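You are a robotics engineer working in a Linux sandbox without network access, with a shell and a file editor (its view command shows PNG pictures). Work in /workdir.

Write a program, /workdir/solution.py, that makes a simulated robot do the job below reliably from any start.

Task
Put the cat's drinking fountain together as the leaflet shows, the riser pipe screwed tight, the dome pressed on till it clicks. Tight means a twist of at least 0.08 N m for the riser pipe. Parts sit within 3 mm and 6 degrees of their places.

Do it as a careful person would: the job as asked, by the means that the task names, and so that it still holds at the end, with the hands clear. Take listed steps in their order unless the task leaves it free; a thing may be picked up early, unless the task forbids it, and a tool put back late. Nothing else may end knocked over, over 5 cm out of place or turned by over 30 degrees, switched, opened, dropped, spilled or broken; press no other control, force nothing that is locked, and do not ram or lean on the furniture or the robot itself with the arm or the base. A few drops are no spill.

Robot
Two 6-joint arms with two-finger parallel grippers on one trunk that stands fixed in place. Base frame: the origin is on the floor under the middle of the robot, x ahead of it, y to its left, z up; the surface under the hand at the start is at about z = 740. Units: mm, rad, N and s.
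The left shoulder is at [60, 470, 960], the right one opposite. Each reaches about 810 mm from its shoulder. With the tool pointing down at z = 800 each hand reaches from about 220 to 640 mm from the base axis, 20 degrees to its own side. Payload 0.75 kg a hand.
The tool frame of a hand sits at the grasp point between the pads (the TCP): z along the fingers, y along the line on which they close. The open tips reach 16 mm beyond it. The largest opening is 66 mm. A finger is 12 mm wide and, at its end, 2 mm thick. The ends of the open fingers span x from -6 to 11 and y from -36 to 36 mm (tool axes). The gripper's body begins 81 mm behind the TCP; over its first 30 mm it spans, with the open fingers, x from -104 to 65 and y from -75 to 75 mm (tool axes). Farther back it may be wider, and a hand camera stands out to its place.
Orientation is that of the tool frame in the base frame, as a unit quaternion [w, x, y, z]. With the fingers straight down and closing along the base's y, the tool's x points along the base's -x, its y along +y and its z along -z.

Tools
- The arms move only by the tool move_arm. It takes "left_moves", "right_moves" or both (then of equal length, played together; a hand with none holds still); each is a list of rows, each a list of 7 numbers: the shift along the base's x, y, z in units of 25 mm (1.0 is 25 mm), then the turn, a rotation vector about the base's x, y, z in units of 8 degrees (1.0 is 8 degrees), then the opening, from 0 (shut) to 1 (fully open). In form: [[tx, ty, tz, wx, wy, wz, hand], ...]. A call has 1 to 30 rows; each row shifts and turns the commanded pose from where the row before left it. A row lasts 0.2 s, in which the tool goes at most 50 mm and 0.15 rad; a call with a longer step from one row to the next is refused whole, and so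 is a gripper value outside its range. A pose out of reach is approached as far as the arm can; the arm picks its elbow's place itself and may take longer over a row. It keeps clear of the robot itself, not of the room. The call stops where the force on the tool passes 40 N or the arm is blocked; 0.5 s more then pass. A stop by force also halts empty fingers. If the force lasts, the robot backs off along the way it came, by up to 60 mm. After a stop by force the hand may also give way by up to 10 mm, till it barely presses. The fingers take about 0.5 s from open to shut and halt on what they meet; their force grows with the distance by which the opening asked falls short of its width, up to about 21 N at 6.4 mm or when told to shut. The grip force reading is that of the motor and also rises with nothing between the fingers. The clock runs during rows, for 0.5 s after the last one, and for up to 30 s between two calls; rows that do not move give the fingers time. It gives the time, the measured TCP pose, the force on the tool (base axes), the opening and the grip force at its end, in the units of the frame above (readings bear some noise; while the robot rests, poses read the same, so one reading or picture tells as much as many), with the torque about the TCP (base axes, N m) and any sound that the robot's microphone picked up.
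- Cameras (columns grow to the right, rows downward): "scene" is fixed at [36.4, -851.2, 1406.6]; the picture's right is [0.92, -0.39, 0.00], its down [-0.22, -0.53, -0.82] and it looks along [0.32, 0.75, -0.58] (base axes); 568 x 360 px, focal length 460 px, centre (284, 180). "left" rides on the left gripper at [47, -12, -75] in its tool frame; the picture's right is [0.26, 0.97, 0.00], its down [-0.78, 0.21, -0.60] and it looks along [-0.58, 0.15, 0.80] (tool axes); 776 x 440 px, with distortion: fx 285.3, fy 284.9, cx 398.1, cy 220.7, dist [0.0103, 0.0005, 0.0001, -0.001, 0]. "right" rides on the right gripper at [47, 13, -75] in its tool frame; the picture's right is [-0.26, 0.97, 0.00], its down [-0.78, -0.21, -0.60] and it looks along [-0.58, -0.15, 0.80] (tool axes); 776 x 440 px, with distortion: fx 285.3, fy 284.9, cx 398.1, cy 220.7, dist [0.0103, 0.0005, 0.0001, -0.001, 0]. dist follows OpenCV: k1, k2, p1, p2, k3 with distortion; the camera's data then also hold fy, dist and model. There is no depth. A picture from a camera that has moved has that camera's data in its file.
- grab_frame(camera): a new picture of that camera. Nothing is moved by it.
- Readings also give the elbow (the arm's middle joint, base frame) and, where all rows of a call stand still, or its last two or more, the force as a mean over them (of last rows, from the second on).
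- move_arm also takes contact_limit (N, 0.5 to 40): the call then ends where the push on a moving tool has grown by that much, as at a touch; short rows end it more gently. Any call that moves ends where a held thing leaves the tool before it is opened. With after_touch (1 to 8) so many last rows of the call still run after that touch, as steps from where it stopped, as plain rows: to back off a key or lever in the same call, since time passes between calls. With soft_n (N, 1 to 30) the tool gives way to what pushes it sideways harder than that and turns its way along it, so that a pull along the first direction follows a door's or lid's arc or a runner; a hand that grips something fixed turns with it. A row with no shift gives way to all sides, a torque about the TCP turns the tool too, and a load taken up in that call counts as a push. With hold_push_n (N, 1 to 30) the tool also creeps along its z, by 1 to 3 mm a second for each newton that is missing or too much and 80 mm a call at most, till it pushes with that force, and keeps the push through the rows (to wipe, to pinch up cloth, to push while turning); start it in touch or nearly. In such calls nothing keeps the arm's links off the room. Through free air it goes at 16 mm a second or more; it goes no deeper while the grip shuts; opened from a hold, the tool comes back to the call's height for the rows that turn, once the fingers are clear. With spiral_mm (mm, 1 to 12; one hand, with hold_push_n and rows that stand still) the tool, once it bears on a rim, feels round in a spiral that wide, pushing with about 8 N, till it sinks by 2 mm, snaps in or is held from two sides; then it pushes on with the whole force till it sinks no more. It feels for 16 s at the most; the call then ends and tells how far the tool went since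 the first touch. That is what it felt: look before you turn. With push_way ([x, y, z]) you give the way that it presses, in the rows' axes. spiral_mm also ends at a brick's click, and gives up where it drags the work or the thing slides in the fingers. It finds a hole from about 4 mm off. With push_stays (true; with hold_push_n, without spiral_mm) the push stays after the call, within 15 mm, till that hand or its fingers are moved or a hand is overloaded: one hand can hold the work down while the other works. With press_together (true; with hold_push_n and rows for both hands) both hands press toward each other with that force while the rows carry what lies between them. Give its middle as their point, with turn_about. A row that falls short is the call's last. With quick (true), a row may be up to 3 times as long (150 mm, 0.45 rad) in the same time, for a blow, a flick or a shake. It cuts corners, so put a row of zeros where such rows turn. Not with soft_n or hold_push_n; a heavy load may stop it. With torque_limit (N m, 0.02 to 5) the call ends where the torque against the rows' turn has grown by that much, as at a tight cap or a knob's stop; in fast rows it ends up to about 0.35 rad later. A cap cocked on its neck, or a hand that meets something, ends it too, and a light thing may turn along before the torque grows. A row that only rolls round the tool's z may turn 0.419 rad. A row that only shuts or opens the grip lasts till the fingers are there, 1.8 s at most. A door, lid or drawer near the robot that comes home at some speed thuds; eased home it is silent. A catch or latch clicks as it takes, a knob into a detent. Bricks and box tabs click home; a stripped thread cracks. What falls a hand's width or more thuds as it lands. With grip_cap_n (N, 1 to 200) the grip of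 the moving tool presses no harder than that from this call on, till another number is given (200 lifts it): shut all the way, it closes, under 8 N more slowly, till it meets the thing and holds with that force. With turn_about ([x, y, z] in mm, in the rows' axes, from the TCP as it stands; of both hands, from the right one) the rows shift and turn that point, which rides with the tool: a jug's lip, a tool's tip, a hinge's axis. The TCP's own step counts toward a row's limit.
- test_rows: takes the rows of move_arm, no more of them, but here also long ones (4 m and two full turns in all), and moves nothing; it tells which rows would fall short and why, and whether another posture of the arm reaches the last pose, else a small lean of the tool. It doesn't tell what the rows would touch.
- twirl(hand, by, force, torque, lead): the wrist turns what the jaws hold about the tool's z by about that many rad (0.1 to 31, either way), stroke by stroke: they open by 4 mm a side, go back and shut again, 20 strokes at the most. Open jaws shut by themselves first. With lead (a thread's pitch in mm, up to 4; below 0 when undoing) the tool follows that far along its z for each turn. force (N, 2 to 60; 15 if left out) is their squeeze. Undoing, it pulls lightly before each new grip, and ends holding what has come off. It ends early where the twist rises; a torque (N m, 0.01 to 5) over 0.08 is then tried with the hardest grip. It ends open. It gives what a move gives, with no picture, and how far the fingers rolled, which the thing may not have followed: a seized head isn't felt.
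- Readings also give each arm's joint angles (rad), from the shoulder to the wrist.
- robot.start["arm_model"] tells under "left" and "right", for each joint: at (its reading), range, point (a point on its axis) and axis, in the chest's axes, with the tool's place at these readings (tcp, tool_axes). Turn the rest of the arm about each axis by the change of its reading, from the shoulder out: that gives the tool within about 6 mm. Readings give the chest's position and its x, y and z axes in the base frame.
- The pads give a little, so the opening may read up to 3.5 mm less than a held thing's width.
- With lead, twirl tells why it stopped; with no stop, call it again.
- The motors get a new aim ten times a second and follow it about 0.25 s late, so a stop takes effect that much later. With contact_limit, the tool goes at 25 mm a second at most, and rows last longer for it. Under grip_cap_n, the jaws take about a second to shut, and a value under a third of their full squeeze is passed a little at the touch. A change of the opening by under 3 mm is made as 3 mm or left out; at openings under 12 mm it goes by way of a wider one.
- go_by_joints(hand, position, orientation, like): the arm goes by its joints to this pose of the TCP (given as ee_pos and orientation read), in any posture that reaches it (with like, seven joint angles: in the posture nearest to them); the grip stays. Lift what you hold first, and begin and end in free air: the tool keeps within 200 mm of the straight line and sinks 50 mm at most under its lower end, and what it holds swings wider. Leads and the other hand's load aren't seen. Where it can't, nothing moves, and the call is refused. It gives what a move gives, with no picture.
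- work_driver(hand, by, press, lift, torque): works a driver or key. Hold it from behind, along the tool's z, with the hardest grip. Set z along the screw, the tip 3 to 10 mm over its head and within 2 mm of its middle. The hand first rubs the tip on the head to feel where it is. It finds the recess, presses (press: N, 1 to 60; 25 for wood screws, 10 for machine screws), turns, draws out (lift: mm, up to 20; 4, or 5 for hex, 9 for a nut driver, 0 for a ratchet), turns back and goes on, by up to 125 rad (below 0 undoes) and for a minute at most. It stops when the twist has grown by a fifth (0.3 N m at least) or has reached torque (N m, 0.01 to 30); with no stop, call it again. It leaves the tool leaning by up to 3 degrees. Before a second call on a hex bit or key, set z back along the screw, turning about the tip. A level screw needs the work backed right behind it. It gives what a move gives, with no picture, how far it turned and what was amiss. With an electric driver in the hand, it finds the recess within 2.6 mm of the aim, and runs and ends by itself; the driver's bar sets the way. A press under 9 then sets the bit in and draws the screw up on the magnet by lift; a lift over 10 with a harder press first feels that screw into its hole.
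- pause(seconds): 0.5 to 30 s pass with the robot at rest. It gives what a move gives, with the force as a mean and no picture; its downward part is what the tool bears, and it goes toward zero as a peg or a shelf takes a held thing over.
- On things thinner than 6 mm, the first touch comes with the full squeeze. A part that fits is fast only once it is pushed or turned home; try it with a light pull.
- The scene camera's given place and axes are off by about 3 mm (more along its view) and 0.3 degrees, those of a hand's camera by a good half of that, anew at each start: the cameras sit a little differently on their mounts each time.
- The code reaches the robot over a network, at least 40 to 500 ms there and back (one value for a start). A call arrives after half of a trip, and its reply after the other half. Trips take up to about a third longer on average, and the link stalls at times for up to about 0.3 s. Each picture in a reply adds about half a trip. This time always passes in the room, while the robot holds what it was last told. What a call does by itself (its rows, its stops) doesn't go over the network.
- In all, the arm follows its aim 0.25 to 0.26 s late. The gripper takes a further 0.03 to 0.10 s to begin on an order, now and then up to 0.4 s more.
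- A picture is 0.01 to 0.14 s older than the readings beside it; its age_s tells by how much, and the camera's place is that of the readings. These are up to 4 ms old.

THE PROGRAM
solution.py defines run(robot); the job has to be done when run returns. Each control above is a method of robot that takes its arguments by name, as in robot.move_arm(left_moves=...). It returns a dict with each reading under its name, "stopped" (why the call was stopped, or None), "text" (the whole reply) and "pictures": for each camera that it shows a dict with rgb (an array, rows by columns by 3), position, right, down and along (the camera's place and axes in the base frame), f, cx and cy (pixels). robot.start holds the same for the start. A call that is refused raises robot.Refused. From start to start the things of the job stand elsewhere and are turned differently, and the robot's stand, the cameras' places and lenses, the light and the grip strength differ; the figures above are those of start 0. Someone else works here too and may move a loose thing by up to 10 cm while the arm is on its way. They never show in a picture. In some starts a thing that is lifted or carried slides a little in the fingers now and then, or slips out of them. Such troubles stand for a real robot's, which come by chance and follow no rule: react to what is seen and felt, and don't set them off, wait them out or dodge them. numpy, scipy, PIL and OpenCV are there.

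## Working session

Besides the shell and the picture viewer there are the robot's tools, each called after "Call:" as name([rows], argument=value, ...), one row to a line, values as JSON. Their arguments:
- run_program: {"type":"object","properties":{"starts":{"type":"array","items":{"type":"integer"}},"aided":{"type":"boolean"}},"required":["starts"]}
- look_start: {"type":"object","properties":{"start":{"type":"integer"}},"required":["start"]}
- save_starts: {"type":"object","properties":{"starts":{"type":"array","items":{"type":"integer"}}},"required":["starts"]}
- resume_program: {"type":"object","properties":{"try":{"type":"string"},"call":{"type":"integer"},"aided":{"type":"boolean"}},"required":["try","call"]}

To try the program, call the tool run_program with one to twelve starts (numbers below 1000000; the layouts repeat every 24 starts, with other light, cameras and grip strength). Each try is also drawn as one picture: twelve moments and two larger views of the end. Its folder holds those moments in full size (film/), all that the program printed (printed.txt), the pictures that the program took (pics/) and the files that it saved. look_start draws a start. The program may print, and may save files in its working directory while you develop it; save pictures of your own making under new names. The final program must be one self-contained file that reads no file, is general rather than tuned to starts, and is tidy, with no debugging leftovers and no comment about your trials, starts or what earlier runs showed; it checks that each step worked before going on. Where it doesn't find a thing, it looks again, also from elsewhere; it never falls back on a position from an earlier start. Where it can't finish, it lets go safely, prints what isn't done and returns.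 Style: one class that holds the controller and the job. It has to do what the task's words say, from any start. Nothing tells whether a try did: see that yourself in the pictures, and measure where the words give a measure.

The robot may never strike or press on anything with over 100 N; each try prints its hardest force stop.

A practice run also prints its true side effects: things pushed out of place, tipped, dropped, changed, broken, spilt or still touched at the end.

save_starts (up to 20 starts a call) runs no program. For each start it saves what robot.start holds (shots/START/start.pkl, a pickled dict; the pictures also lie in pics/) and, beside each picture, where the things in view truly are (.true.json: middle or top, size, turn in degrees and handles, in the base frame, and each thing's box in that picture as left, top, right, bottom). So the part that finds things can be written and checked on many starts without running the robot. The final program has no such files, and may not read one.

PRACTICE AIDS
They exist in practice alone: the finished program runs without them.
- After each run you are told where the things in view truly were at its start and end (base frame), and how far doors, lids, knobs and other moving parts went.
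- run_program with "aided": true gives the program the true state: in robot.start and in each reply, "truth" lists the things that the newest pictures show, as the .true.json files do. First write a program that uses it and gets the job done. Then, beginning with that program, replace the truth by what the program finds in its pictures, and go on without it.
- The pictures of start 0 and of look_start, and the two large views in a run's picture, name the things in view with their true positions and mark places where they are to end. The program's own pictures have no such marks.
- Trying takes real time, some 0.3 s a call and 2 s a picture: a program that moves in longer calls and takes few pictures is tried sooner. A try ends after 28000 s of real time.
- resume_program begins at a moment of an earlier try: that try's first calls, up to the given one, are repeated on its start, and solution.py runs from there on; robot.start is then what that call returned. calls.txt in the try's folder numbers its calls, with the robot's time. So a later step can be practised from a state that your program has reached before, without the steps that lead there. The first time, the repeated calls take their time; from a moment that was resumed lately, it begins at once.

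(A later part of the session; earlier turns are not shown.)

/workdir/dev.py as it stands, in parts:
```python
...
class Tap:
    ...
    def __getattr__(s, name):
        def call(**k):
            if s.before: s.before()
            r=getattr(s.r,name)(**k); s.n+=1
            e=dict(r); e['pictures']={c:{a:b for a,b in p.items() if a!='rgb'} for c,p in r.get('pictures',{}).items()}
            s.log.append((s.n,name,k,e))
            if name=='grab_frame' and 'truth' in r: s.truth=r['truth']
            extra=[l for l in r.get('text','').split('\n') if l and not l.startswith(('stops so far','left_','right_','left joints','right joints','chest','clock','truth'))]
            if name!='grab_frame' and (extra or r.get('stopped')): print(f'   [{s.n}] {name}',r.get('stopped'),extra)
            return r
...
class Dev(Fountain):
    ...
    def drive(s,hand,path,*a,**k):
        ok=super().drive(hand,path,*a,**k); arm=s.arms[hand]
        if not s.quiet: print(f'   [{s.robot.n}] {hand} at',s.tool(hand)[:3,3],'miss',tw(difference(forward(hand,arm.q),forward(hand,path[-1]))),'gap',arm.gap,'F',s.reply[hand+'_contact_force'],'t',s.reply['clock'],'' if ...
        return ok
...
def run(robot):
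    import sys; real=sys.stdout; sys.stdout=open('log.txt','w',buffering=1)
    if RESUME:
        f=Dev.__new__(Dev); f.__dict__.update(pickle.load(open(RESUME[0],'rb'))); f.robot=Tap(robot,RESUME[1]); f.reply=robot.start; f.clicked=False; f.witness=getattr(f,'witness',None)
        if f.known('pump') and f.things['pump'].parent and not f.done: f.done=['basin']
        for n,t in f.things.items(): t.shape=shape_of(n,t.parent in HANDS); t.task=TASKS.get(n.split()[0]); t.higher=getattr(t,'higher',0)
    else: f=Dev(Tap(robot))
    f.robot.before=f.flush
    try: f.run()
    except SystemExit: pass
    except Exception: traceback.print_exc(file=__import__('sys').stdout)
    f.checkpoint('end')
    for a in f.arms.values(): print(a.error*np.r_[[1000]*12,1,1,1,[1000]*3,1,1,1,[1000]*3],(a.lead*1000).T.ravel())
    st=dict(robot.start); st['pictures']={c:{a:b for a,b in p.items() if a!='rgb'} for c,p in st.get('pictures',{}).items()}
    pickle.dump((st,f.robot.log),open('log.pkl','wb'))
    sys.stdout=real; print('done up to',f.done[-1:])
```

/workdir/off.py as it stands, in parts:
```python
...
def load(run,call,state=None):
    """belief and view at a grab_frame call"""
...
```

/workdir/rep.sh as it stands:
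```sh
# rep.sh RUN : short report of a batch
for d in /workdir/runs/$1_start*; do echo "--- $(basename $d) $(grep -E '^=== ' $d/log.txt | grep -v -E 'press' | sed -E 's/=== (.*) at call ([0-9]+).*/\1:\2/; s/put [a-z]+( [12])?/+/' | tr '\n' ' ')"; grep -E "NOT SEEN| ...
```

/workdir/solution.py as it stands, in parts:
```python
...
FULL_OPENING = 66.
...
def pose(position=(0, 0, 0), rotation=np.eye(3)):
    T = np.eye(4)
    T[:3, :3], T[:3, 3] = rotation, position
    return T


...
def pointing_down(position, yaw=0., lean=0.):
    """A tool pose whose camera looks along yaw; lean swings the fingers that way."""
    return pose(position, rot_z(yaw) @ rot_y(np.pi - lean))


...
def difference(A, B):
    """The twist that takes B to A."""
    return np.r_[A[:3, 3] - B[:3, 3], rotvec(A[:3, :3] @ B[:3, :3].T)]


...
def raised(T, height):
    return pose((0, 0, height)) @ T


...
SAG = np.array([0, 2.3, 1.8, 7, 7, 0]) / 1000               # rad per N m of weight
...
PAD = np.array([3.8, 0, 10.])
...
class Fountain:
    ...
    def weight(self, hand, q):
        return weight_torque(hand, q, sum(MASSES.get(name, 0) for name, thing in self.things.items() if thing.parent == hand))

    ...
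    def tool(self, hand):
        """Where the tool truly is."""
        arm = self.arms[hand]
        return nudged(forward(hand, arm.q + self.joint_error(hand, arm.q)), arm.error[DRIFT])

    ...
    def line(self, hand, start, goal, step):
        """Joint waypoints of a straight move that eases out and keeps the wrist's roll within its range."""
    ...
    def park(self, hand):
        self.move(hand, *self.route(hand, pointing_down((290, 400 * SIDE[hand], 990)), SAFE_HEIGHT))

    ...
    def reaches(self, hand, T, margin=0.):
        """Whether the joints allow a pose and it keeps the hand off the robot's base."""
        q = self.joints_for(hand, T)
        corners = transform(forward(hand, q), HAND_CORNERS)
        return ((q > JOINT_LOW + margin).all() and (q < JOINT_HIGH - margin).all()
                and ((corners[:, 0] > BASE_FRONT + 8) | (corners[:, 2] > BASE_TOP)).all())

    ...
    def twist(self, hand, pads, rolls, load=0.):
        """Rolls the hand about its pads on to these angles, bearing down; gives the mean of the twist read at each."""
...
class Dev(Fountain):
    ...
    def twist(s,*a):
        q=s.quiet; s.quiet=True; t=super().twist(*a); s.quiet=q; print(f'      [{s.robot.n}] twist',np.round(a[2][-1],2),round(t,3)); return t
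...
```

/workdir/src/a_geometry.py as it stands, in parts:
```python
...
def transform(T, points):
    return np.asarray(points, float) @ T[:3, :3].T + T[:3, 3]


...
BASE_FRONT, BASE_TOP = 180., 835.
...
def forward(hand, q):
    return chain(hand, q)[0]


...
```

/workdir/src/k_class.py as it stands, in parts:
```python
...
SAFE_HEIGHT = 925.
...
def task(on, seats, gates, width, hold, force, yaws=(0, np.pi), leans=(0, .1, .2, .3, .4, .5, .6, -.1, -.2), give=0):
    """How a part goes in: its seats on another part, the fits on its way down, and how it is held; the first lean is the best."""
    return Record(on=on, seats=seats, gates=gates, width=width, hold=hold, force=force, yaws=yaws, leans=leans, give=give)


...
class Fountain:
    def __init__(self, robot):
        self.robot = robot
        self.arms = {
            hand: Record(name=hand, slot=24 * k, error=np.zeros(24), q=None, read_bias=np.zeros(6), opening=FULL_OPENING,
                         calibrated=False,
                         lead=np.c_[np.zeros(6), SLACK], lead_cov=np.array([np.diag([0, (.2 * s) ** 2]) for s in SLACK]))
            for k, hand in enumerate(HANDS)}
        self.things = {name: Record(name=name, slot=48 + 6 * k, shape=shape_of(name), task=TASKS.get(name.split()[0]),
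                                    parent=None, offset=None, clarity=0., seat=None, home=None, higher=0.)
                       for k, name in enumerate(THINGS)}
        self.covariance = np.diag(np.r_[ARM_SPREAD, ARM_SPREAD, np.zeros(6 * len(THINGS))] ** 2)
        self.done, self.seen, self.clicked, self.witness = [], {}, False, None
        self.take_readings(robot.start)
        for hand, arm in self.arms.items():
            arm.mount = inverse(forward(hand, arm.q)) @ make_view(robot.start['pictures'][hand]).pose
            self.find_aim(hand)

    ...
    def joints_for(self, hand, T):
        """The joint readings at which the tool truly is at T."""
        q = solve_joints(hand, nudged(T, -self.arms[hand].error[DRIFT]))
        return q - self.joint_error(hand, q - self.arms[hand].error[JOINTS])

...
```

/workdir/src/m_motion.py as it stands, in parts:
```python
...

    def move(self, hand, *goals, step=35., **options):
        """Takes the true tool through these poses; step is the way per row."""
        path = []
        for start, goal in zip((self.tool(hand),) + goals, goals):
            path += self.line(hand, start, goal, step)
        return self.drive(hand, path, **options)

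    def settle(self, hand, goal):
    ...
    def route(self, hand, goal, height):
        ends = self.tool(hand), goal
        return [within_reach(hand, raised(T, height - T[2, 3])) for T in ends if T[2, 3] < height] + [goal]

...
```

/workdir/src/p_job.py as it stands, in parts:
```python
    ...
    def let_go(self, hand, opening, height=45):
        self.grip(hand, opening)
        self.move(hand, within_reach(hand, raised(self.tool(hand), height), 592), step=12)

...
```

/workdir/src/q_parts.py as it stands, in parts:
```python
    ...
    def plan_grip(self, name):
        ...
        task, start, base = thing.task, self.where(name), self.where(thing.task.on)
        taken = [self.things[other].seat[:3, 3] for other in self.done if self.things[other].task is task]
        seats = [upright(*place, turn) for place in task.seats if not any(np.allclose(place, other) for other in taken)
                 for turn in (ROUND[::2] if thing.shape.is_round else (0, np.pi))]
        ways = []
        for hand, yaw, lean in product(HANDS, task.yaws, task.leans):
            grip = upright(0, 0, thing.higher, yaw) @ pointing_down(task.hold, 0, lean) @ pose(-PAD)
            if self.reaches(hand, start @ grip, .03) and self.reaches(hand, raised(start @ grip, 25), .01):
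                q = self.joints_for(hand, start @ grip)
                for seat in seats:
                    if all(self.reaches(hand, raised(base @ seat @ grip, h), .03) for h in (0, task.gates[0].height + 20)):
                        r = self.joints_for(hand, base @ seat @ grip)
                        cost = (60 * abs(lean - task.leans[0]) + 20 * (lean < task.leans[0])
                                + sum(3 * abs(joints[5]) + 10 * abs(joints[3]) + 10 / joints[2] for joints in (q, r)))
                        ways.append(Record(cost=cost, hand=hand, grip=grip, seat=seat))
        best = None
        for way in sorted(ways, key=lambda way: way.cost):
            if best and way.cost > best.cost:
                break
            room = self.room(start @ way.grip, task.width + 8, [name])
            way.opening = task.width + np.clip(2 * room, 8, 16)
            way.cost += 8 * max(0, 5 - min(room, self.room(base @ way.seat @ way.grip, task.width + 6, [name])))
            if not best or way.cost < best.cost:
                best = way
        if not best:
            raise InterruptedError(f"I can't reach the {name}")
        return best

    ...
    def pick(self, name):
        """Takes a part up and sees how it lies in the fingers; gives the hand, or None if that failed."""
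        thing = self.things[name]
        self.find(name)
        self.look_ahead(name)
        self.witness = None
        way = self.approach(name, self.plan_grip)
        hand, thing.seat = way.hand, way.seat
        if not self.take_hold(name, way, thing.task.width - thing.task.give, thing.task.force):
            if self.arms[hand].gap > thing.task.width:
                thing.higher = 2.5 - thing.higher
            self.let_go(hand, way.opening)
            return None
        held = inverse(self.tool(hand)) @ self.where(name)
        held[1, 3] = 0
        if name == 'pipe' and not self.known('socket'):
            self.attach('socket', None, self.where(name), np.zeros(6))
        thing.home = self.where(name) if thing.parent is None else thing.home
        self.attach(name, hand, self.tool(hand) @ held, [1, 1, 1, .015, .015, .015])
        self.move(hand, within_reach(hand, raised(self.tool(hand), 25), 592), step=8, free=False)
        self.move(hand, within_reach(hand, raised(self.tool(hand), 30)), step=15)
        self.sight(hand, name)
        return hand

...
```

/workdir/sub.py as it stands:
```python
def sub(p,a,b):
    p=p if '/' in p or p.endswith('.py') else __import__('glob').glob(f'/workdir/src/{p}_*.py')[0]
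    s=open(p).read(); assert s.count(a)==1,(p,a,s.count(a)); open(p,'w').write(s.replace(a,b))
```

```bash
cd /workdir; bash rep.sh 045 | cut -c1-220 | head -70; OMP_NUM_THREADS=1 python audit.py 045; n=$(grep -n '=== spacer' runs/045_start94/log.txt | cut -d: -f1); tail -n +$n runs/045_start94/log.txt | cut -c1-200 | head -80
```

```text
--- 045_start86 basin:31 pump:57 +:71 foam 1:86 +:95 foam 2:110 +:121 pipe:138 +:150 deck:227 +:241 filter 1:263 +:276 filter 2:290 +:304 dish:318 +:330 spacer:362 +:373 saucer:393 +:404 dome:426 +:437 end:461 
The fountain is put together.
--- 045_start87 basin:18 pump:46 +:59 foam 1:75 +:84 foam 2:100 +:111 pipe:125 +:137 deck:219 +:233 filter 1:257 +:266 filter 2:280 +:289 dish:303 +:315 spacer:341 +:354 saucer:372 +:382 dome:400 +:409 end:432 
   [343] NOT SEEN spacer
The fountain is put together.
--- 045_start88 basin:18 pump:33 +:45 foam 1:61 +:70 foam 2:85 +:94 pipe:111 +:125 deck:211 +:225 filter 1:251 +:262 filter 2:277 +:287 dish:303 +:315 spacer:340 +:349 saucer:371 +:380 dome:398 +:408 end:433 
The fountain is put together.
--- 045_start89 basin:31 pump:46 +:58 foam 1:73 +:83 foam 2:98 +:107 pipe:121 +:133 deck:219 +:231 filter 1:259 +:269 filter 2:285 +:294 dish:310 +:324 spacer:354 +:363 saucer:387 +:397 dome:416 +:425 end:448 
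The fountain is put together.
--- 045_start90 basin:31 pump:43 +:54 foam 1:70 +:79 foam 2:94 +:103 pipe:119 +:132 deck:208 +:221 filter 1:243 +:252 filter 2:266 +:275 dish:289 +:303 spacer:328 +:338 saucer:356 +:365 dome:384 +:393 end:417 
The fountain is put together.
--- 045_start91 basin:18 pump:42 +:54 foam 1:70 +:79 foam 2:94 +:104 pipe:120 +:133 deck:200 +:214 filter 1:242 +:252 filter 2:268 +:281 dish:297 +:309 spacer:333 +:343 saucer:365 +:374 dome:392 +:401 end:426 
The fountain is put together.
--- 045_start92 basin:18 pump:48 +:62 foam 1:76 +:87 foam 2:101 +:110 pipe:124 +:136 deck:268 +:280 filter 1:304 +:314 filter 2:328 +:339 dish:366 +:378 spacer:403 +:412 saucer:432 +:441 dome:459 +:469 end:496 
   [20] NOT SEEN basin
   [31] move_arm None ["right hand out of reach, approached as far as the arm can: row 1 (row 1: the arm can't take that pose from this posture; short by 0.0 mm and 0.07 
The fountain is put together.
--- 045_start93 basin:18 pump:44 +:55 foam 1:71 +:80 foam 2:96 +:108 pipe:122 +:134 deck:214 +:239 filter 1:262 +:271 filter 2:286 +:295 dish:310 +:324 spacer:353 +:362 saucer:380 +:389 dome:409 +:418 end:442 
   [224] move_arm stopped in row 7 (left hand): the held thing left the tool; the commanded pose is now the measured one ['stopped in row 7 (left hand): the held thing le
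the deck slipped out of the fingers
The fountain is put together.
--- 045_start94 basin:31 pump:57 +:71 foam 1:87 +:96 foam 2:120 +:130 pipe:144 +:156 deck:229 +:241 filter 1:266 +:275 filter 2:290 +:300 dish:314 +:327 spacer:358 end:397 
   [361] move_arm None ["right hand out of reach, approached as far as the arm can: row 3 (row 3: the arm would meet the robot's body; short by 5.0 mm and 0.017 rad)"]
   [361] right at [ 240.1 -403.5  790.8] miss [-0.7 -0.8 14.4 -0.4  1.  -4.3] gap 43.0 F [0.5, -1.1, 1.4] t 815.0 STOPPED
   [363] move_arm None ["right hand out of reach, approached as far as the arm can: row 1 (row 1: the arm would meet the robot's body; short by 4.0 mm and 0.017 rad)"]
   [363] right at [ 239.2 -403.2  789.4] miss [-1.5 -1.  26.9 -0.5  0.9 -4.3] gap 43.0 F [1.8, 0.3, 1.7] t 816.7 STOPPED
   [370] move_arm None ["right hand out of reach, approached as far as the arm can: row 2 (row 2: the arm would meet the robot's body; short by 6.0 mm and 0.0 rad)"]
   [370] right at [ 236.3 -403.6  797.1] miss [-4.7 -1.2 18.2 -0.5  1.3 -1.4] gap 43.0 F [1.4, 0.5, 3.4] t 836.3 STOPPED
   [372] move_arm None ["right hand out of reach, approached as far as the arm can: row 2 (row 2: the arm would meet the robot's body; short by 5.0 mm and 0.0 rad)"]
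   [372] right at [ 235.5 -403.7  797.1] miss [-5.3 -1.5 32.1 -0.6  1.2 -1.4] gap 43.0 F [1.3, -0.4, 1.5] t 838.3 STOPPED
   [379] move_arm None ["right hand out of reach, approached as far as the arm can: row 2 (row 2: the arm would meet the robot's body; short by 9.0 mm and 0.0 rad)"]
   [379] right at [ 238.9 -403.4  797.8] miss [-2.2 -1.  21.4 -0.2  0.6  0.5] gap 43.0 F [1.7, 0.0, 2.6] t 858.1 STOPPED
   [381] move_arm None ["right hand out of reach, approached as far as the arm can: row 2 (row 2: the arm would meet the robot's body; short by 5.0 mm and 0.0 rad)"]
   [381] right at [ 238.5 -403.4  797.6] miss [-2.4 -1.2 35.1 -0.3  0.6  0.6] gap 43.0 F [1.1, 1.2, 2.7] t 860.0 STOPPED
   [388] move_arm None ["right hand out of reach, approached as far as the arm can: row 2 (row 2: the arm would meet the robot's body; short by 3.0 mm and 0.0 rad)"]
   [388] right at [ 239.6 -403.5  796.2] miss [-1.7 -1.  17.3 -0.3  1.  -0.7] gap 43.0 F [1.4, -0.3, 2.4] t 879.6 STOPPED
   [390] move_arm None ["right hand out of reach, approached as far as the arm can: row 2 (row 2: the arm would meet the robot's body; short by 6.0 mm and 0.0 rad)"]
   [390] right at [ 239.1 -403.4  794.7] miss [-1.9 -1.3 29.7 -0.4  1.  -0.8] gap 43.0 F [1.0, 0.8, 2.7] t 881.6 STOPPED
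I can't fit the spacer
Not done: spacer, saucer, dome
--- 045_start95 basin:31 pump:43 +:54 foam 1:69 +:80 foam 2:96 +:106 pipe:123 +:135 deck:219 +:231 filter 1:254 +:263 filter 2:278 +:288 dish:303 +:315 spacer:337 +:346 saucer:365 +:375 dome:394 +:403 end:426 
The fountain is put together.
--- 045_start96 basin:18 pump:45 +:57 foam 1:71 +:80 foam 2:97 +:109 pipe:124 +:136 deck:211 +:224 filter 1:248 +:257 filter 2:271 +:287 dish:303 +:317 spacer:339 +:350 saucer:370 +:379 dome:398 +:408 end:433 
   [274] NOT SEEN filter 2
The fountain is put together.
--- 045_start97 basin:44 pump:56 +:69 foam 1:83 +:94 foam 2:125 +:137 pipe:153 +:165 deck:242 +:254 filter 1:284 +:293 filter 2:309 +:318 dish:334 +:348 spacer:376 +:398 saucer:418 +:427 dome:447 +:458 end:482 
The fountain is put together.
045_start86 11 
045_start87 11 
045_start88 11 
045_start89 11 
045_start90 11 
045_start91 11 
045_start92 11 
045_start93 11 
045_start94 8 
045_start95 11 
045_start96 11 
045_start97 11 
=== spacer at call 358, t 805.0
   plan spacer right cost 26 lean 0.1 seat [ 0.  0. 26.] 1.57 room 50 6.5
   plan spacer right cost 26 lean 0.1 seat [ 0.  0. 26.] 1.57 room 50 6.5
   [359] right at [ 244.2 -405.1  808.7] miss [ 3.   0.  -1.6 -0.9  0.5  0.2] gap 65.9 F [0.7, -0.3, 3.5] t 812.8 
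   [360] right saw spacer:132/0.98 S 8 cam [-0.2 -0.2  0.7 -0.  -0.2 -0. ]
   [361] move_arm None ["right hand out of reach, approached as far as the arm can: row 3 (row 3: the arm would meet the robot's body; short by 5.0 mm and 0.017 rad)"]
   [361] right at [ 240.1 -403.5  790.8] miss [-0.7 -0.8 14.4 -0.4  1.  -4.3] gap 43.0 F [0.5, -1.1, 1.4] t 815.0 STOPPED
   [362] right saw spacer:152/0.99 S 3 cam [-0.   0.   0.3 -0.  -0.2 -0. ]
   [363] move_arm None ["right hand out of reach, approached as far as the arm can: row 1 (row 1: the arm would meet the robot's body; short by 4.0 mm and 0.017 rad)"]
   [363] right at [ 239.2 -403.2  789.4] miss [-1.5 -1.  26.9 -0.5  0.9 -4.3] gap 43.0 F [1.8, 0.3, 1.7] t 816.7 STOPPED
   [364] right grip 43 gap 43.0 0.0
   [365] right at [ 240.3 -401.9  834.5] miss [ 1.3  1.4  0.3  0.1 -0.3 -0.1] gap 43.0 F [-0.7, 0.4, -4.6] t 820.1 
   plan spacer right cost 27 lean 0.1 seat [ 0.  0. 26.] 1.57 room 50 8.3
   [366] right at [314.  -29.  900.9] miss [ 0.9 -2.6 -2.  -0.1  0.1 -0.1] gap 65.9 F [1.3, 0.6, 2.2] t 826.5 
   [367] right saw dish:394/0.79 pipe:43/0.98 S 1 cam [-0.  -0.  -0.2 -0.  -0.  -0. ]
   plan spacer right cost 26 lean 0.1 seat [ 0.  0. 26.] 1.57 room 50 8.1
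   [368] right at [ 237.4 -404.6  807.5] miss [-3.7 -1.9 -2.6 -0.5  0.8 -0.4] gap 65.9 F [1.7, -0.3, 2.5] t 834.4 
   [369] right saw spacer:137/0.98 S 2 cam [-0.1  0.   0.3 -0.  -0.1  0. ]
   [370] move_arm None ["right hand out of reach, approached as far as the arm can: row 2 (row 2: the arm would meet the robot's body; short by 6.0 mm and 0.0 rad)"]
   [370] right at [ 236.3 -403.6  797.1] miss [-4.7 -1.2 18.2 -0.5  1.3 -1.4] gap 43.0 F [1.4, 0.5, 3.4] t 836.3 STOPPED
   [371] right saw spacer:148/0.99 S 1 cam [-0.   0.1  0.1 -0.  -0.1  0. ]
   [372] move_arm None ["right hand out of reach, approached as far as the arm can: row 2 (row 2: the arm would meet the robot's body; short by 5.0 mm and 0.0 rad)"]
   [372] right at [ 235.5 -403.7  797.1] miss [-5.3 -1.5 32.1 -0.6  1.2 -1.4] gap 43.0 F [1.3, -0.4, 1.5] t 838.3 STOPPED
   [373] right grip 43 gap 43.0 0.1
   [374] right at [ 234.6 -403.5  842.6] miss [-0.9  0.2  0.5  0.1  0.2  0.6] gap 43.0 F [0.7, -0.7, -3.1] t 841.7 
   plan spacer right cost 27 lean 0.1 seat [ 0.  0. 26.] 1.57 room 50 6.5
   [375] right at [311.7 -27.9 898.7] miss [-1.2 -1.5 -4.3  0.3 -0.1  0.1] gap 65.9 F [0.8, 0.0, 2.2] t 848.2 
   [376] right saw dish:390/0.78 pipe:44/0.98 S 1 cam [-0.  -0.  -0.3 -0.  -0.  -0. ]
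   plan spacer right cost 27 lean 0.1 seat [ 0.  0. 26.] 1.57 room 50 6.5
   [377] right at [ 239.9 -403.4  805.7] miss [-1.5 -0.7 -1.8  0.1  0.4  0.1] gap 65.9 F [0.5, 1.1, 2.4] t 856.2 
   [378] right saw spacer:137/0.98 S 1 cam [-0.1  0.   0.2 -0.  -0.1  0. ]
   [379] move_arm None ["right hand out of reach, approached as far as the arm can: row 2 (row 2: the arm would meet the robot's body; short by 9.0 mm and 0.0 rad)"]
   [379] right at [ 238.9 -403.4  797.8] miss [-2.2 -1.  21.4 -0.2  0.6  0.5] gap 43.0 F [1.7, 0.0, 2.6] t 858.1 STOPPED
   [380] right saw spacer:146/0.98 S 1 cam [-0.   0.  -0.1 -0.  -0.1  0. ]
   [381] move_arm None ["right hand out of reach, approached as far as the arm can: row 2 (row 2: the arm would meet the robot's body; short by 5.0 mm and 0.0 rad)"]
   [381] right at [ 238.5 -403.4  797.6] miss [-2.4 -1.2 35.1 -0.3  0.6  0.6] gap 43.0 F [1.1, 1.2, 2.7] t 860.0 STOPPED
   [382] right grip 43 gap 43.0 0.2
   [383] right at [ 239.8 -401.9  844.7] miss [ 1.5  1.4  2.5  0.6 -0.1  0.2] gap 43.0 F [-0.1, 0.4, -4.7] t 863.3 
   plan spacer right cost 27 lean 0.1 seat [ 0.  0. 26.] 1.57 room 50 8.1
   [384] right at [311.9 -28.  900.9] miss [-1.2 -1.5 -2.2 -0.5 -0.2 -0.3] gap 65.9 F [0.8, 1.2, 2.1] t 870.0 
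   [385] right saw dish:392/0.78 pipe:42/1.00 S 0 cam [-0.  -0.  -0.2  0.   0.  -0. ]
   plan spacer right cost 27 lean 0.1 seat [ 0.  0. 26.] 1.57 room 50 8.1
   [386] right at [ 239.5 -403.5  807.4] miss [-2.  -0.8 -2.7 -0.2  1.  -0.2] gap 65.9 F [1.4, 0.8, 1.7] t 877.7 
   [387] right saw spacer:136/0.98 S 1 cam [-0.   0.   0.2 -0.  -0.   0. ]
   [388] move_arm None ["right hand out of reach, approached as far as the arm can: row 2 (row 2: the arm would meet the robot's body; short by 3.0 mm and 0.0 rad)"]
   [388] right at [ 239.6 -403.5  796.2] miss [-1.7 -1.  17.3 -0.3  1.  -0.7] gap 43.0 F [1.4, -0.3, 2.4] t 879.6 STOPPED
   [389] right saw spacer:148/0.97 S 1 cam [-0.   0.  -0.  -0.  -0.1  0. ]
   [390] move_arm None ["right hand out of reach, approached as far as the arm can: row 2 (row 2: the arm would meet the robot's body; short by 6.0 mm and 0.0 rad)"]
   [390] right at [ 239.1 -403.4  794.7] miss [-1.9 -1.3 29.7 -0.4  1.  -0.8] gap 43.0 F [1.0, 0.8, 2.7] t 881.6 STOPPED
   [391] right grip 43 gap 43.0 0.1
   [392] right at [ 239.5 -403.5  839.7] miss [ 0.5  0.   0.4  0.1 -0.1  0.3] gap 43.0 F [0.3, -1.1, -3.9] t 885.0 
I can't fit the spacer
   [393] left grip 66.0 gap 65.9 0.0
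   [394] left at [288.9 399.8 987. ] miss [-1.1 -0.2 -2.9  0.   0.4  0.2] gap 65.9 F [-5.1, 0.0, -3.0] t 887.6 
   [395] right grip 66.0 gap 65.9 0.1
   [397] right at [ 289.3 -400.3  987.2] miss [-0.7 -0.3 -2.8 -0.4  0.7  0.1] gap 65.9 F [-3.2, -0.8, -2.4] t 897.2 
Not done: spacer, saucer, dome
      truth filter 2 [367.0, -42.0, 794.0] [787.0, 802.0] -16.0 0 err [-1.9 -2.6  0.3] -0.1
      truth dish [314.0, -28.0, 809.0] [796.0, 822.0] -16.0 0 err [-2.1 -0.9  0.2] 0.0
      truth spacer [249.0, -404.0, 751.0] [740.0, 762.0] -1.0 0 err [-4.7  1.1 -1. ] 9.7
=== end at call 397, t 897.2
[-18.3   4.1  -3.6  30.3 -14.  -20.9   0.    0.6  -0.5   3.3  -2.1   0.   -0.8   0.5  -2.    1.4  -0.4  -1.3  -0.   -0.   -0.    0.    0.   -0. ] [ 5.3 -1.7 -9.   1.2  3.7  0.8  3.6 13.3  9.4  3.2  2.
[-17.7  -3.4   1.3  28.2  31.4  25.7   0.    1.    0.8   6.5  -0.6   0.   -0.2  -1.8   0.5  -4.    2.7   1.7  -0.   -0.    0.   -0.   -0.1  -0. ] [-1.4 -3.8 -0.5  1.8 -0.5  2.6  2.2  9.2  6.8  1.6  1.
```

```bash
cd /workdir; sed -n 100,175p src/a_geometry.py; grep -h "robot's body\|robot itself\|would meet" runs/*/log.txt | cut -c1-200 | sed 's/.*(row [0-9]*: //' | cut -d';' -f1 | sort | uniq -c; grep -l "would meet" runs/*/log.txt
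```

```text
def in_axes(T):
    return np.kron(np.eye(2), T[:3, :3])


# ----------------------------------------------------------------------------------------------- arms

UPPER_ARM, FOREARM, HAND = np.array([59.55, 0, 300.]), 300., 199.8
JOINT_SIGNS = {'left': np.array([-1, 1, 1, -1, 1, -1.]), 'right': np.ones(6)}
JOINT_LOW = np.array([-2.9, -1.7, .62, -1.5, .3, -2.9])
JOINT_HIGH = np.array([2.9, 1.15, 2.7, 1.5, 2.1, 2.9])
SAG = np.array([0, 2.3, 1.8, 7, 7, 0]) / 1000               # rad per N m of weight
COMPLIANCE = np.array([9, 9.5, 10, 7, 25, 73]) / 1000       # rad per N m in the force readings
SLACK = np.array([4.5, 12, 9, 2.7, 2.4, 6.5]) / 1000        # lead of the command at which a joint slips
SCATTER = np.array([2.5, 3, 5, 3, 4, 4]) / 1000             # how far from its aim a joint comes to rest
BASE_FRONT, BASE_TOP = 180., 835.
HAND_CORNERS = np.array([(x, y * side, z) for side in (1, -1) for x, y, z in (
    (-6, 36, 16), (11, 36, 16), (-30, 52, -25), (24, 52, -25), (-35, 59, -45), (28, 59, -45), (65, 35, -60))])
USUAL_LOAD = np.array([0, 7.5, 3.8, 0, 0, 0])


def shoulder(hand):
    return np.array([60., 470. * SIDE[hand], 960.])


def chain(hand, q):
    """The tool's pose, the joints' axes and a point on each axis."""
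    R1 = rot_z(q[0])
    R2 = R1 @ rot_y(q[1])
    R3 = R2 @ rot_y(q[2])
    R4 = R3 @ rot_z(q[3])
    R5 = R4 @ rot_y(q[4])
    elbow = shoulder(hand) + R2 @ UPPER_ARM
    wrist = elbow + R3[:, 2] * FOREARM
    axes = np.array([R1[:, 2], R1[:, 1], R2[:, 1], R3[:, 2], R4[:, 1], R5[:, 2]])
    points = np.array([shoulder(hand), shoulder(hand), elbow, wrist, wrist, wrist])
    return pose(wrist + R5[:, 2] * HAND, R5 @ rot_z(q[5])), axes, points


def forward(hand, q):
    return chain(hand, q)[0]


def jacobian(hand, q):
    T, axes, points = chain(hand, q)
    return np.vstack([np.cross(axes, T[:3, 3] - points).T, axes.T])


def solve_joints(hand, T):
    """Joint angles with the elbow up; out of reach, the arm is stretched toward the pose."""
    d = T[:3, 3] - T[:3, 2] * HAND - shoulder(hand)
    upper, crook = np.linalg.norm(UPPER_ARM), np.arctan2(UPPER_ARM[0], UPPER_ARM[2])
    bend = np.arccos(np.clip((d @ d - upper ** 2 - FOREARM ** 2) / (2 * upper * FOREARM), -1, 1))
    waist = np.arctan2(d[1], d[0])
    pitch = np.arctan2(np.hypot(*d[:2]), d[2]) - np.arctan2(FOREARM * np.sin(bend), upper + FOREARM * np.cos(bend))
    M = (rot_z(waist) @ rot_y(pitch + bend)).T @ T[:3, :3]
    return np.array([waist, pitch - crook, bend + crook,
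                     np.arctan2(M[1, 2], M[0, 2]), tilt_of(M), np.arctan2(M[2, 1], -M[2, 0])])


def within_reach(hand, T, reach=580.):
    """The pose, drawn level toward the shoulder as far as need be."""
    d = T[:3, 3] - T[:3, 2] * HAND - shoulder(hand)
    share = min(1, np.sqrt(reach ** 2 - d[2] ** 2) / np.hypot(*d[:2]))
    return pose((*(share - 1) * d[:2], 0)) @ T


def weight_torque(hand, q, load=0.):
    """What the weights of the arm and of a load in kg put on each joint, in N m."""
    T, axes, points = chain(hand, q)
    masses = ((.8, .3 * points[0] + .7 * points[2], 2), (.85, .45 * points[2] + .55 * points[3], 4),
              (.9, transform(T, (-10, 0, 85 - HAND)), 6), (load, T[:3, 3], 6))
    torque = np.zeros(6)
    for mass, centre, carriers in masses:
        lever = centre - points
        torque += .0098 * mass * (lever[:, 0] * axes[:, 1] - lever[:, 1] * axes[:, 0]) * (np.arange(6) < carriers)
    return torque
     10 the arm would meet the robot's body
runs/041_start58/log.txt
runs/045_start94/log.txt
```

View /workdir/runs/045_start94/film.png

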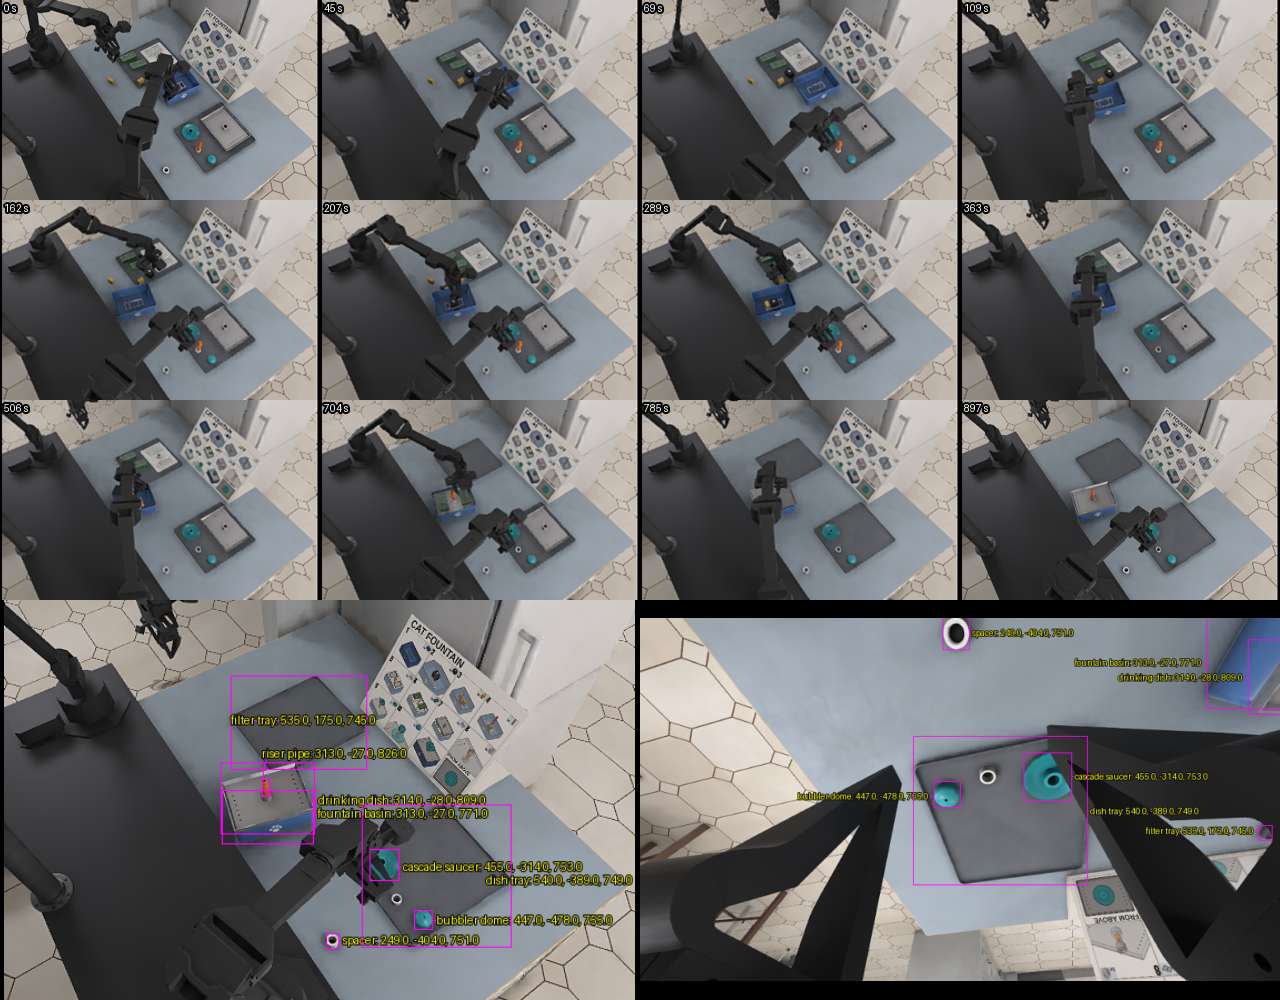

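```bash
cd /workdir; cat build.py e2.py; grep -n -B3 "would meet" runs/041_start58/log.txt | cut -c1-220 | head; cat > t29.py <<'E'
from off import *
np.set_printoptions(precision=2)
for c in (362,371,380,389):
    f,v=load('045_start94',c); T=forward('right',f.arms['right'].q); print(f.arms['right'].q); print(T[:3]); print(transform(T,[(-104,0,-81),(-104,0,-111),(65,0,-81),(0,75,-81),(0,-75,-81)]).round(0).tolist())
E
python t29.py; grep -l test_rows *.py old/* 2>/dev/null
```

```text
import glob,sys,argparse
a=argparse.ArgumentParser(); a.add_argument('-r',nargs=2); a.add_argument('-s'); a.add_argument('-e'); a.add_argument('-v',action='store_true'); a.add_argument('-f',action='store_true'); a=a.parse_args()
src=''.join(open(f).read() for f in sorted(glob.glob('/workdir/src/*.py')))
if not a.f:
    res=(sorted(glob.glob(f'/workdir/runs/{a.r[0]}*/state_{a.r[1]}.pkl'),key=len)[0],int(a.r[1])) if a.r else None
    src+=f'\nRESUME={res!r}; STOP={a.s!r}; VERBOSE={a.v}; EXP={a.e!r}\n'+open('/workdir/dev.py').read()+(open(a.e).read() if a.e else '')
compile(src,'s','exec'); open('/workdir/solution.py','w').write(src)
def experiment(s,hand,name):
    th=s.things[name]; gates=th.task.gates
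    if name not in EXPS: return Fountain.put(s,hand,name)
    s.travel(hand, s.holding(name, gates[0].height + 20)); s.watch(hand,name)
    k=[i for i,g in enumerate(gates) if g.inset][0]; gate=gates[k]
    for g in gates[:k]: s.lower_past(hand,name,g)
    for attempt in (0,1,0,1,0,1):
        s.tuck(hand,name,gate,attempt); s.move(hand, s.holding(name, max(gate.past - 6, -3)), step=3, free=False); s.watch(hand,name)
        m=s.offset_from_seat(name)
        s.move(hand, s.holding(name, gate.height+7), step=3, free=False); s.watch(hand,name)
    raise SystemExit
EXPS=('filter 2','saucer')
177-    tuck foam 2 9 0
178-EXP foam 2 3 h 0.0 tilt 0 belief [-1.   0.1  1.2 -0.5 -0.3  0.2] 27.1
179-    tuck foam 2 9 0
180:   [184] move_arm None ["left hand out of reach, approached as far as the arm can: row 7 (row 7: the arm would meet the robot's body; short by 17.0 mm and 0.017 rad)"]
181-EXP foam 2 -2 h 16.0 tilt 0 belief [ 1.1 -5.3 17.3  0.4  0.4  0.7] 27.1
182-    tuck foam 2 9 0
183:   [193] move_arm None ["left hand out of reach, approached as far as the arm can: row 8 (row 8: the arm would meet the robot's body; short by 3.0 mm and 0.0 rad)"]
[ 0.32  0.06  2.61  0.06  0.55 -2.74]
[[   0.99   -0.13   -0.08  244.65]
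 [  -0.13   -0.99    0.01 -400.97]
 [  -0.08    0.01   -1.    788.99]]
[[149.0, -388.0, 878.0], [151.0, -388.0, 908.0], [316.0, -410.0, 864.0], [242.0, -476.0, 870.0], [261.0, -327.0, 869.0]]
[ 0.33  0.03  2.62  0.05  0.59 -2.79]
[[   0.99   -0.07   -0.1   240.62]
 [  -0.07   -1.     -0.   -401.81]
 [  -0.1     0.01   -1.    795.31]]
[[145.0, -395.0, 886.0], [148.0, -394.0, 916.0], [313.0, -406.0, 870.0], [243.0, -476.0, 877.0], [253.0, -327.0, 875.0]]
[ 0.33  0.03  2.61  0.05  0.58 -2.82]
[[   1.     -0.04   -0.09  243.12]
 [  -0.04   -1.      0.   -401.71]
 [  -0.09    0.     -1.    796.24]]
[[147.0, -398.0, 886.0], [149.0, -398.0, 916.0], [315.0, -404.0, 871.0], [247.0, -477.0, 877.0], [253.0, -327.0, 877.0]]
[ 0.33  0.04  2.61  0.05  0.58 -2.81]
[[   0.99   -0.05   -0.1   243.82]
 [  -0.05   -1.     -0.   -401.71]
 [  -0.1     0.01   -1.    793.44]]
[[148.0, -396.0, 884.0], [151.0, -396.0, 914.0], [316.0, -405.0, 868.0], [247.0, -477.0, 875.0], [256.0, -327.0, 874.0]]
```

```bash
cd /workdir; cat > ed.py <<'E'
from sub import sub
sub('m','''    def room(self, T, opening, but):''','''    def meets_body(self, hand, T):
        """Asks the robot whether the arm would meet its body in coming down to a pose."""
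        path = self.line(hand, self.tool(hand), raised(T, 120), 50)[::-2][::-1] + self.line(hand, raised(T, 120), T, 50)
        aims = [self.arms[hand].aim] + [forward(hand, q - SAG * self.weight(hand, q)) for q in path]
        rows = [row_for(difference(after, before), FULL_OPENING) for before, after in zip(aims, aims[1:])]
        self.probe = self.robot.test_rows(**{hand + '_moves': rows})
        return "robot's body" in self.probe['text']

    def room(self, T, opening, but):''')
sub('m','''            rows += [[*(twist[:3] / 25 / parts), *(np.degrees(twist[3:]) / 8 / parts), arm.opening / FULL_OPENING]] * parts
''','''            rows += [row_for(twist / parts, arm.opening)] * parts
''')
sub('a','''def weight_torque(''','''def row_for(twist, opening):
    return [*twist[:3] / 25, *np.degrees(twist[3:]) / 8, opening / FULL_OPENING]


def weight_torque(''')
E
python ed.py; cat src/*.py > solution.py; cat >> solution.py <<'E'

def run(robot):
    import sys
    f=Fountain(robot); f.park('right'); out=open('probe.txt','w',buffering=1); first=True
    for x,y in [(249,-404),(225,-404),(275,-404),(300,-404),(249,-330),(249,-260),(249,-470),(249,-540),(249,-150),(225,-470)]:
        for lean in (0,.2):
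            s=''
            for yaw in np.arange(12)*np.pi/6:
                T=pointing_down((x,y,753),yaw,lean)@pose(-PAD)
                m=f.meets_body('right',T); r=f.reaches('right',T,.03)
                if first or (m and not s.count('X')+s.count('x') and lean==0 and y==-404 and x==249): print(f.probe['text'],file=out); first=False
                other='short' in f.probe['text'] and not m
                s+=('X' if m else 'O' if other else '.') if r else ('x' if m else 'o' if other else '_')
            print(x,y,lean,s,file=out)
E
```

```text
(no output)
```

Call:
run_program(starts=[94], aided=true)

```text
start 94: the program ran to its end; ended at 96 s after 241 calls; force stops 0; side effects: none; picture: runs/046_start94/film.png
truly, at the start (base frame, mm): fountain basin middle [552.0, -64.0, 771.0], turned -6.0 degrees; water pump middle [485.0, 92.0, 764.0], turned -82.0 degrees; foam block middle [287.0, 167.0, 755.0], turned 19.0 degrees; foam block middle [416.0, 75.0, 759.0], turned -84.0 degrees; filter deck middle [603.0, 174.0, 752.0], turned -90.0 degrees; carbon filter middle [452.0, 268.0, 751.0], turned -93.0 degrees; carbon filter middle [472.0, 187.0, 751.0], turned 80.0 degrees; drinking dish middle [605.0, -391.0, 757.0], turned -92.0 degrees; spacer middle [249.0, -404.0, 751.0], turned -1.0 degrees; cascade saucer middle [455.0, -314.0, 753.0], turned -92.0 degrees; riser pipe middle [427.0, -408.0, 791.0], turned -92.0 degrees; bubbler dome middle [447.0, -478.0, 755.0], turned -92.0 degrees; dish tray middle [540.0, -389.0, 749.0], turned -92.0 degrees; filter tray middle [535.0, 175.0, 745.0], turned -90.0 degrees
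truly, at the end (base frame, mm): fountain basin middle [552.0, -64.0, 771.0], turned -6.0 degrees; water pump middle [485.0, 92.0, 764.0], turned -82.0 degrees; foam block middle [287.0, 167.0, 755.0], turned 19.0 degrees; foam block middle [416.0, 75.0, 759.0], turned -84.0 degrees; filter deck middle [603.0, 174.0, 752.0], turned -90.0 degrees; carbon filter middle [452.0, 268.0, 751.0], turned -93.0 degrees; carbon filter middle [472.0, 187.0, 751.0], turned 80.0 degrees; drinking dish middle [605.0, -391.0, 757.0], turned -92.0 degrees; spacer middle [249.0, -404.0, 751.0], turned -1.0 degrees; cascade saucer middle [455.0, -314.0, 753.0], turned -92.0 degrees; riser pipe middle [427.0, -408.0, 791.0], turned -92.0 degrees; bubbler dome middle [447.0, -478.0, 755.0], turned -92.0 degrees; dish tray middle [540.0, -389.0, 749.0], turned -92.0 degrees; filter tray middle [535.0, 175.0, 745.0], turned -90.0 degrees
```

```bash
cd /workdir; cat runs/046_start94/probe.txt | cut -c1-600; cat runs/046_start94/printed.txt | tail
```

```text
every row is in reach
right hand would fall short: row 16, 17, 18, 19 (row 16: the arm would meet the robot's body; short by 8.0 mm and 0.0 rad; no clear posture reaches the last pose from here; it does with the tool turned by [-0.192, 0.192, 0.0] rad about the base axes)
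249 -404 0 ______xx____
249 -404 0.2 xxx__.___.x_
225 -404 0 xxxxxxxxxxxx
225 -404 0.2 xxxxx_xxxxxx
275 -404 0 ......X_....
275 -404 0.2 ___...__..._
300 -404 0 ......._....
300 -404 0.2 ___...__..._
249 -330 0 ___.__.__.__
249 -330 0.2 xxx__..__.x_
249 -260 0 ___.__.__.__
249 -260 0.2 x____..__.__
249 -470 0 _____xox____
249 -470 0.2 xxx__.o.__x_
249 -540 0 _____xx_____
249 -540 0.2 x_x.___.__x_
249 -150 0 ___.__._o.__
249 -150 0.2 ___._...o.__
225 -470 0 xxxxxxoxxxxx
225 -470 0.2 xxxxxxoxxxxx
```

```bash
cd /workdir; cat > ed.py <<'E'
from sub import sub
sub('m','''        """Asks the robot whether the arm would meet its body in coming down to a pose."""
        path = self.line(hand, self.tool(hand), raised(T, 120), 50)[::-2][::-1] + self.line(hand, raised(T, 120), T, 50)
        aims = [self.arms[hand].aim] + [forward(hand, q - SAG * self.weight(hand, q)) for q in path]
        rows = [row_for(difference(after, before), FULL_OPENING) for before, after in zip(aims, aims[1:])]
        self.probe = self.robot.test_rows(**{hand + '_moves': rows})
        return "robot's body" in self.probe['text']
''','''        """Asks the robot whether the arm would meet its body in going to a pose, or a little beyond."""
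        path = self.lines(hand, self.route(hand, pose((-5, 0, -4)) @ T, SAFE_HEIGHT), 50)
        aims = [self.arms[hand].aim] + [forward(hand, q) for q in path[::-(len(path) // 25 + 1)][::-1]]
        rows = [row_for(difference(after, before), FULL_OPENING) for before, after in zip(aims, aims[1:])]
        return "robot's body" in self.robot.test_rows(**{hand + '_moves': rows})['text']
''')
sub('m','''    def move(self, hand, *goals, step=35., **options):
        """Takes the true tool through these poses; step is the way per row."""
        path = []
        for start, goal in zip((self.tool(hand),) + goals, goals):
            path += self.line(hand, start, goal, step)
        return self.drive(hand, path, **options)
''','''    def lines(self, hand, goals, step):
        return [q for start, goal in zip([self.tool(hand), *goals], goals) for q in self.line(hand, start, goal, step)]

    def move(self, hand, *goals, step=35., **options):
        """Takes the true tool through these poses; step is the way per row."""
        return self.drive(hand, self.lines(hand, goals, step), **options)
''')
sub('q','''                        cost = (60 * abs(lean - task.leans[0]) + 20 * (lean < task.leans[0])
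''','''                        cost = (60 * abs(lean - task.leans[0]) + 20 * (lean < task.leans[0]) + 10 * failures
''')
sub('q','''                q = self.joints_for(hand, start @ grip)
''','''                q = self.joints_for(hand, start @ grip)
                failures = sum(np.linalg.norm(difference(start @ grip, T)[3:]) < .4 for T in thing.failed)
''')
sub('q','''        best = None
        for way in sorted(ways, key=lambda way: way.cost):
            if best and way.cost > best.cost:
                break
''','''        best, barred = None, []
        for way in sorted(ways, key=lambda way: way.cost):
            if best and way.cost > best.cost:
                break
''')
sub('q','''            if not best or way.cost < best.cost:
                best = way
''','''            if best and way.cost >= best.cost or any(way.grip is grip for grip in barred):
                continue
            if start[0, 3] < BASE_FRONT + 160 and self.meets_body(way.hand, start @ way.grip):
                barred.append(way.grip)
            else:
                best = way
''')
sub('q','''            self.let_go(hand, way.opening)
            return None
''','''            thing.failed.append(self.tool(hand))
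            self.let_go(hand, way.opening)
            return None
''')
sub('k',"home=None, higher=0.)","home=None, higher=0., failed=[])")
sub('dev.py',"t.higher=getattr(t,'higher',0)","t.higher=getattr(t,'higher',0); t.failed=getattr(t,'failed',[])")
sub('dev.py',"if name!='grab_frame' and (extra or r.get('stopped'))","if name!='grab_frame' and (extra or r.get('stopped')) and extra!=['every row is in reach']")
E
python ed.py; python build.py -r 045_start94 358; grep -h -B4 "slipped out" runs/0[3-4]*/log.txt | grep -v "saw\|off seat" | cut -c1-170
```

```text
   [296] left at [481.3 351.6 768.8] miss [ 0.5 -0.7  0.8 -0.1 -0.2 -0.1] gap 61.0 F [-3.9, 0.7, 5.0] t 561.9 
   [297] left grip 0 gap 44.5 9.3
   [298] move_arm stopped in row 7 (left hand): the held thing left the tool; the commanded pose is now the measured one ['stopped in row 7 (left hand): the held thing le
the filter 2 slipped out of the fingers
--
      truth basin [337.0, 20.0, 771.0] [740.0, 802.0] 159.0 0 err [-1.4 -1.9 -0.1] -0.5
      truth pump [485.0, 267.0, 818.0] [797.0, 838.0] -82.0 0 err [-0.3 -2.   0. ] 0.2
=== put pump at call 56, t 125.9
   [57] move_arm stopped in row 5 (left hand): the held thing left the tool; the commanded pose is now the measured one ['stopped in row 5 (left hand): the held thing lef
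the pump slipped out of the fingers
--
   [288] left at [479.8 272.9 767.6] miss [-0.1 -0.1 -1.3  0.1  0.1 -0.4] gap 61.0 F [-1.8, 0.6, 2.5] t 582.3 
   [289] left grip 0 gap 44.2 11.4
   [290] left at [481.  270.7 794.3] miss [ 0.7 -1.   1.4 -0.1  0.1 -0.2] gap 44.2 F [1.1, -1.5, -4.5] t 586.2 
   [291] move_arm stopped in row 6 (left hand): the held thing left the tool; the commanded pose is now the measured one ['stopped in row 6 (left hand): the held thing le
the filter 1 slipped out of the fingers
--
   [347] right at [ 659.6 -340.8  773. ] miss [-0.2  1.  -0.9  0.3 -0.1 -0.1] gap 45.9 F [-13.2, -1.8, 2.0] t 696.7 
   [348] right grip 0 gap 28.6 28.8
   [349] right at [ 658.6 -341.4  793.1] miss [-1.5 -0.3 -5.3 -0.2  0.3  0.1] gap 28.3 F [7.2, 0.7, -6.6] t 700.0 
   [350] move_arm stopped in row 6 (right hand): the held thing left the tool; the commanded pose is now the measured one ['stopped in row 6 (right hand): the held thing 
the dish slipped out of the fingers
--
   [263] left at [472.9 373.  767.4] miss [-1.2 -0.  -1.3  0.1  0.4 -0.1] gap 60.8 F [-2.9, 0.4, 2.1] t 479.4 
   [264] left grip 0 gap 44.5 10.9
   [265] left at [474.9 372.3 794.6] miss [ 0.4 -0.8  1.9 -0.2  0.   0.1] gap 44.5 F [-0.2, -0.1, -4.5] t 483.1 
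   [266] move_arm stopped in row 6 (left hand): the held thing left the tool; the commanded pose is now the measured one ['stopped in row 6 (left hand): the held thing le
the filter 1 slipped out of the fingers
--
   [275] right at [308.4  -7.8 862.3] miss [-0.  -0.6 -0.1  0.1 -0.2  0.3] gap 14.8 F [1.0, 0.7, 2.0] t 553.1 
   [278] move_arm stopped in row 9 (right hand): the held thing left the tool; the commanded pose is now the measured one ['stopped in row 9 (right hand): the held thing 
the pipe slipped out of the fingers
--
   [341] right at [ 601.9 -370.9  774.2] miss [ 0.5 -1.   1.1 -0.1 -0.4  0.2] gap 45.6 F [0.2, -0.6, 1.3] t 751.6 
   [342] right grip 0 gap 29.3 25.5
   [343] right at [ 599.3 -371.1  792.8] miss [-2.8 -0.4 -6.2 -0.1  0.6 -0.1] gap 29.3 F [1.0, 0.1, -6.5] t 755.7 
   [344] move_arm stopped in row 6 (right hand): the held thing left the tool; the commanded pose is now the measured one ['stopped in row 6 (right hand): the held thing 
the dish slipped out of the fingers
--
   [321] right at [ 611.1 -284.   771.9] miss [ 0.1  0.4 -0.9  0.   0.1 -0. ] gap 45.6 F [-2.5, -1.1, 1.5] t 626.9 
   [322] right grip 0 gap 28.9 30.9
   [323] move_arm stopped in row 7 (right hand): the held thing left the tool; the commanded pose is now the measured one ['stopped in row 7 (right hand): the held thing 
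the dish slipped out of the fingers
--
   [284] left at [272.  234.6 763.9] miss [-0.6  0.4 -1.1  0.3 -0.  -0.5] gap 61.0 F [-2.5, 4.4, 2.9] t 552.9 
   [285] left grip 0 gap 44.2 12.0
   [286] left at [272.7 233.6 790.3] miss [-0.1 -0.1  1.2 -0.1 -0.  -0.2] gap 44.2 F [-0.1, 0.9, -5.1] t 556.8 
   [287] move_arm stopped in row 6 (left hand): the held thing left the tool; the commanded pose is now the measured one ['stopped in row 6 (left hand): the held thing le
the filter 2 slipped out of the fingers
--
   [222] left at [608.3 394.4 767.1] miss [ 0.7  0.1  0.1 -0.  -0.3  0.2] gap 46.1 F [1.9, 0.3, 1.7] t 471.9 
   [223] left grip 0 gap 28.2 33.4
   [224] move_arm stopped in row 7 (left hand): the held thing left the tool; the commanded pose is now the measured one ['stopped in row 7 (left hand): the held thing le
the deck slipped out of the fingers
```

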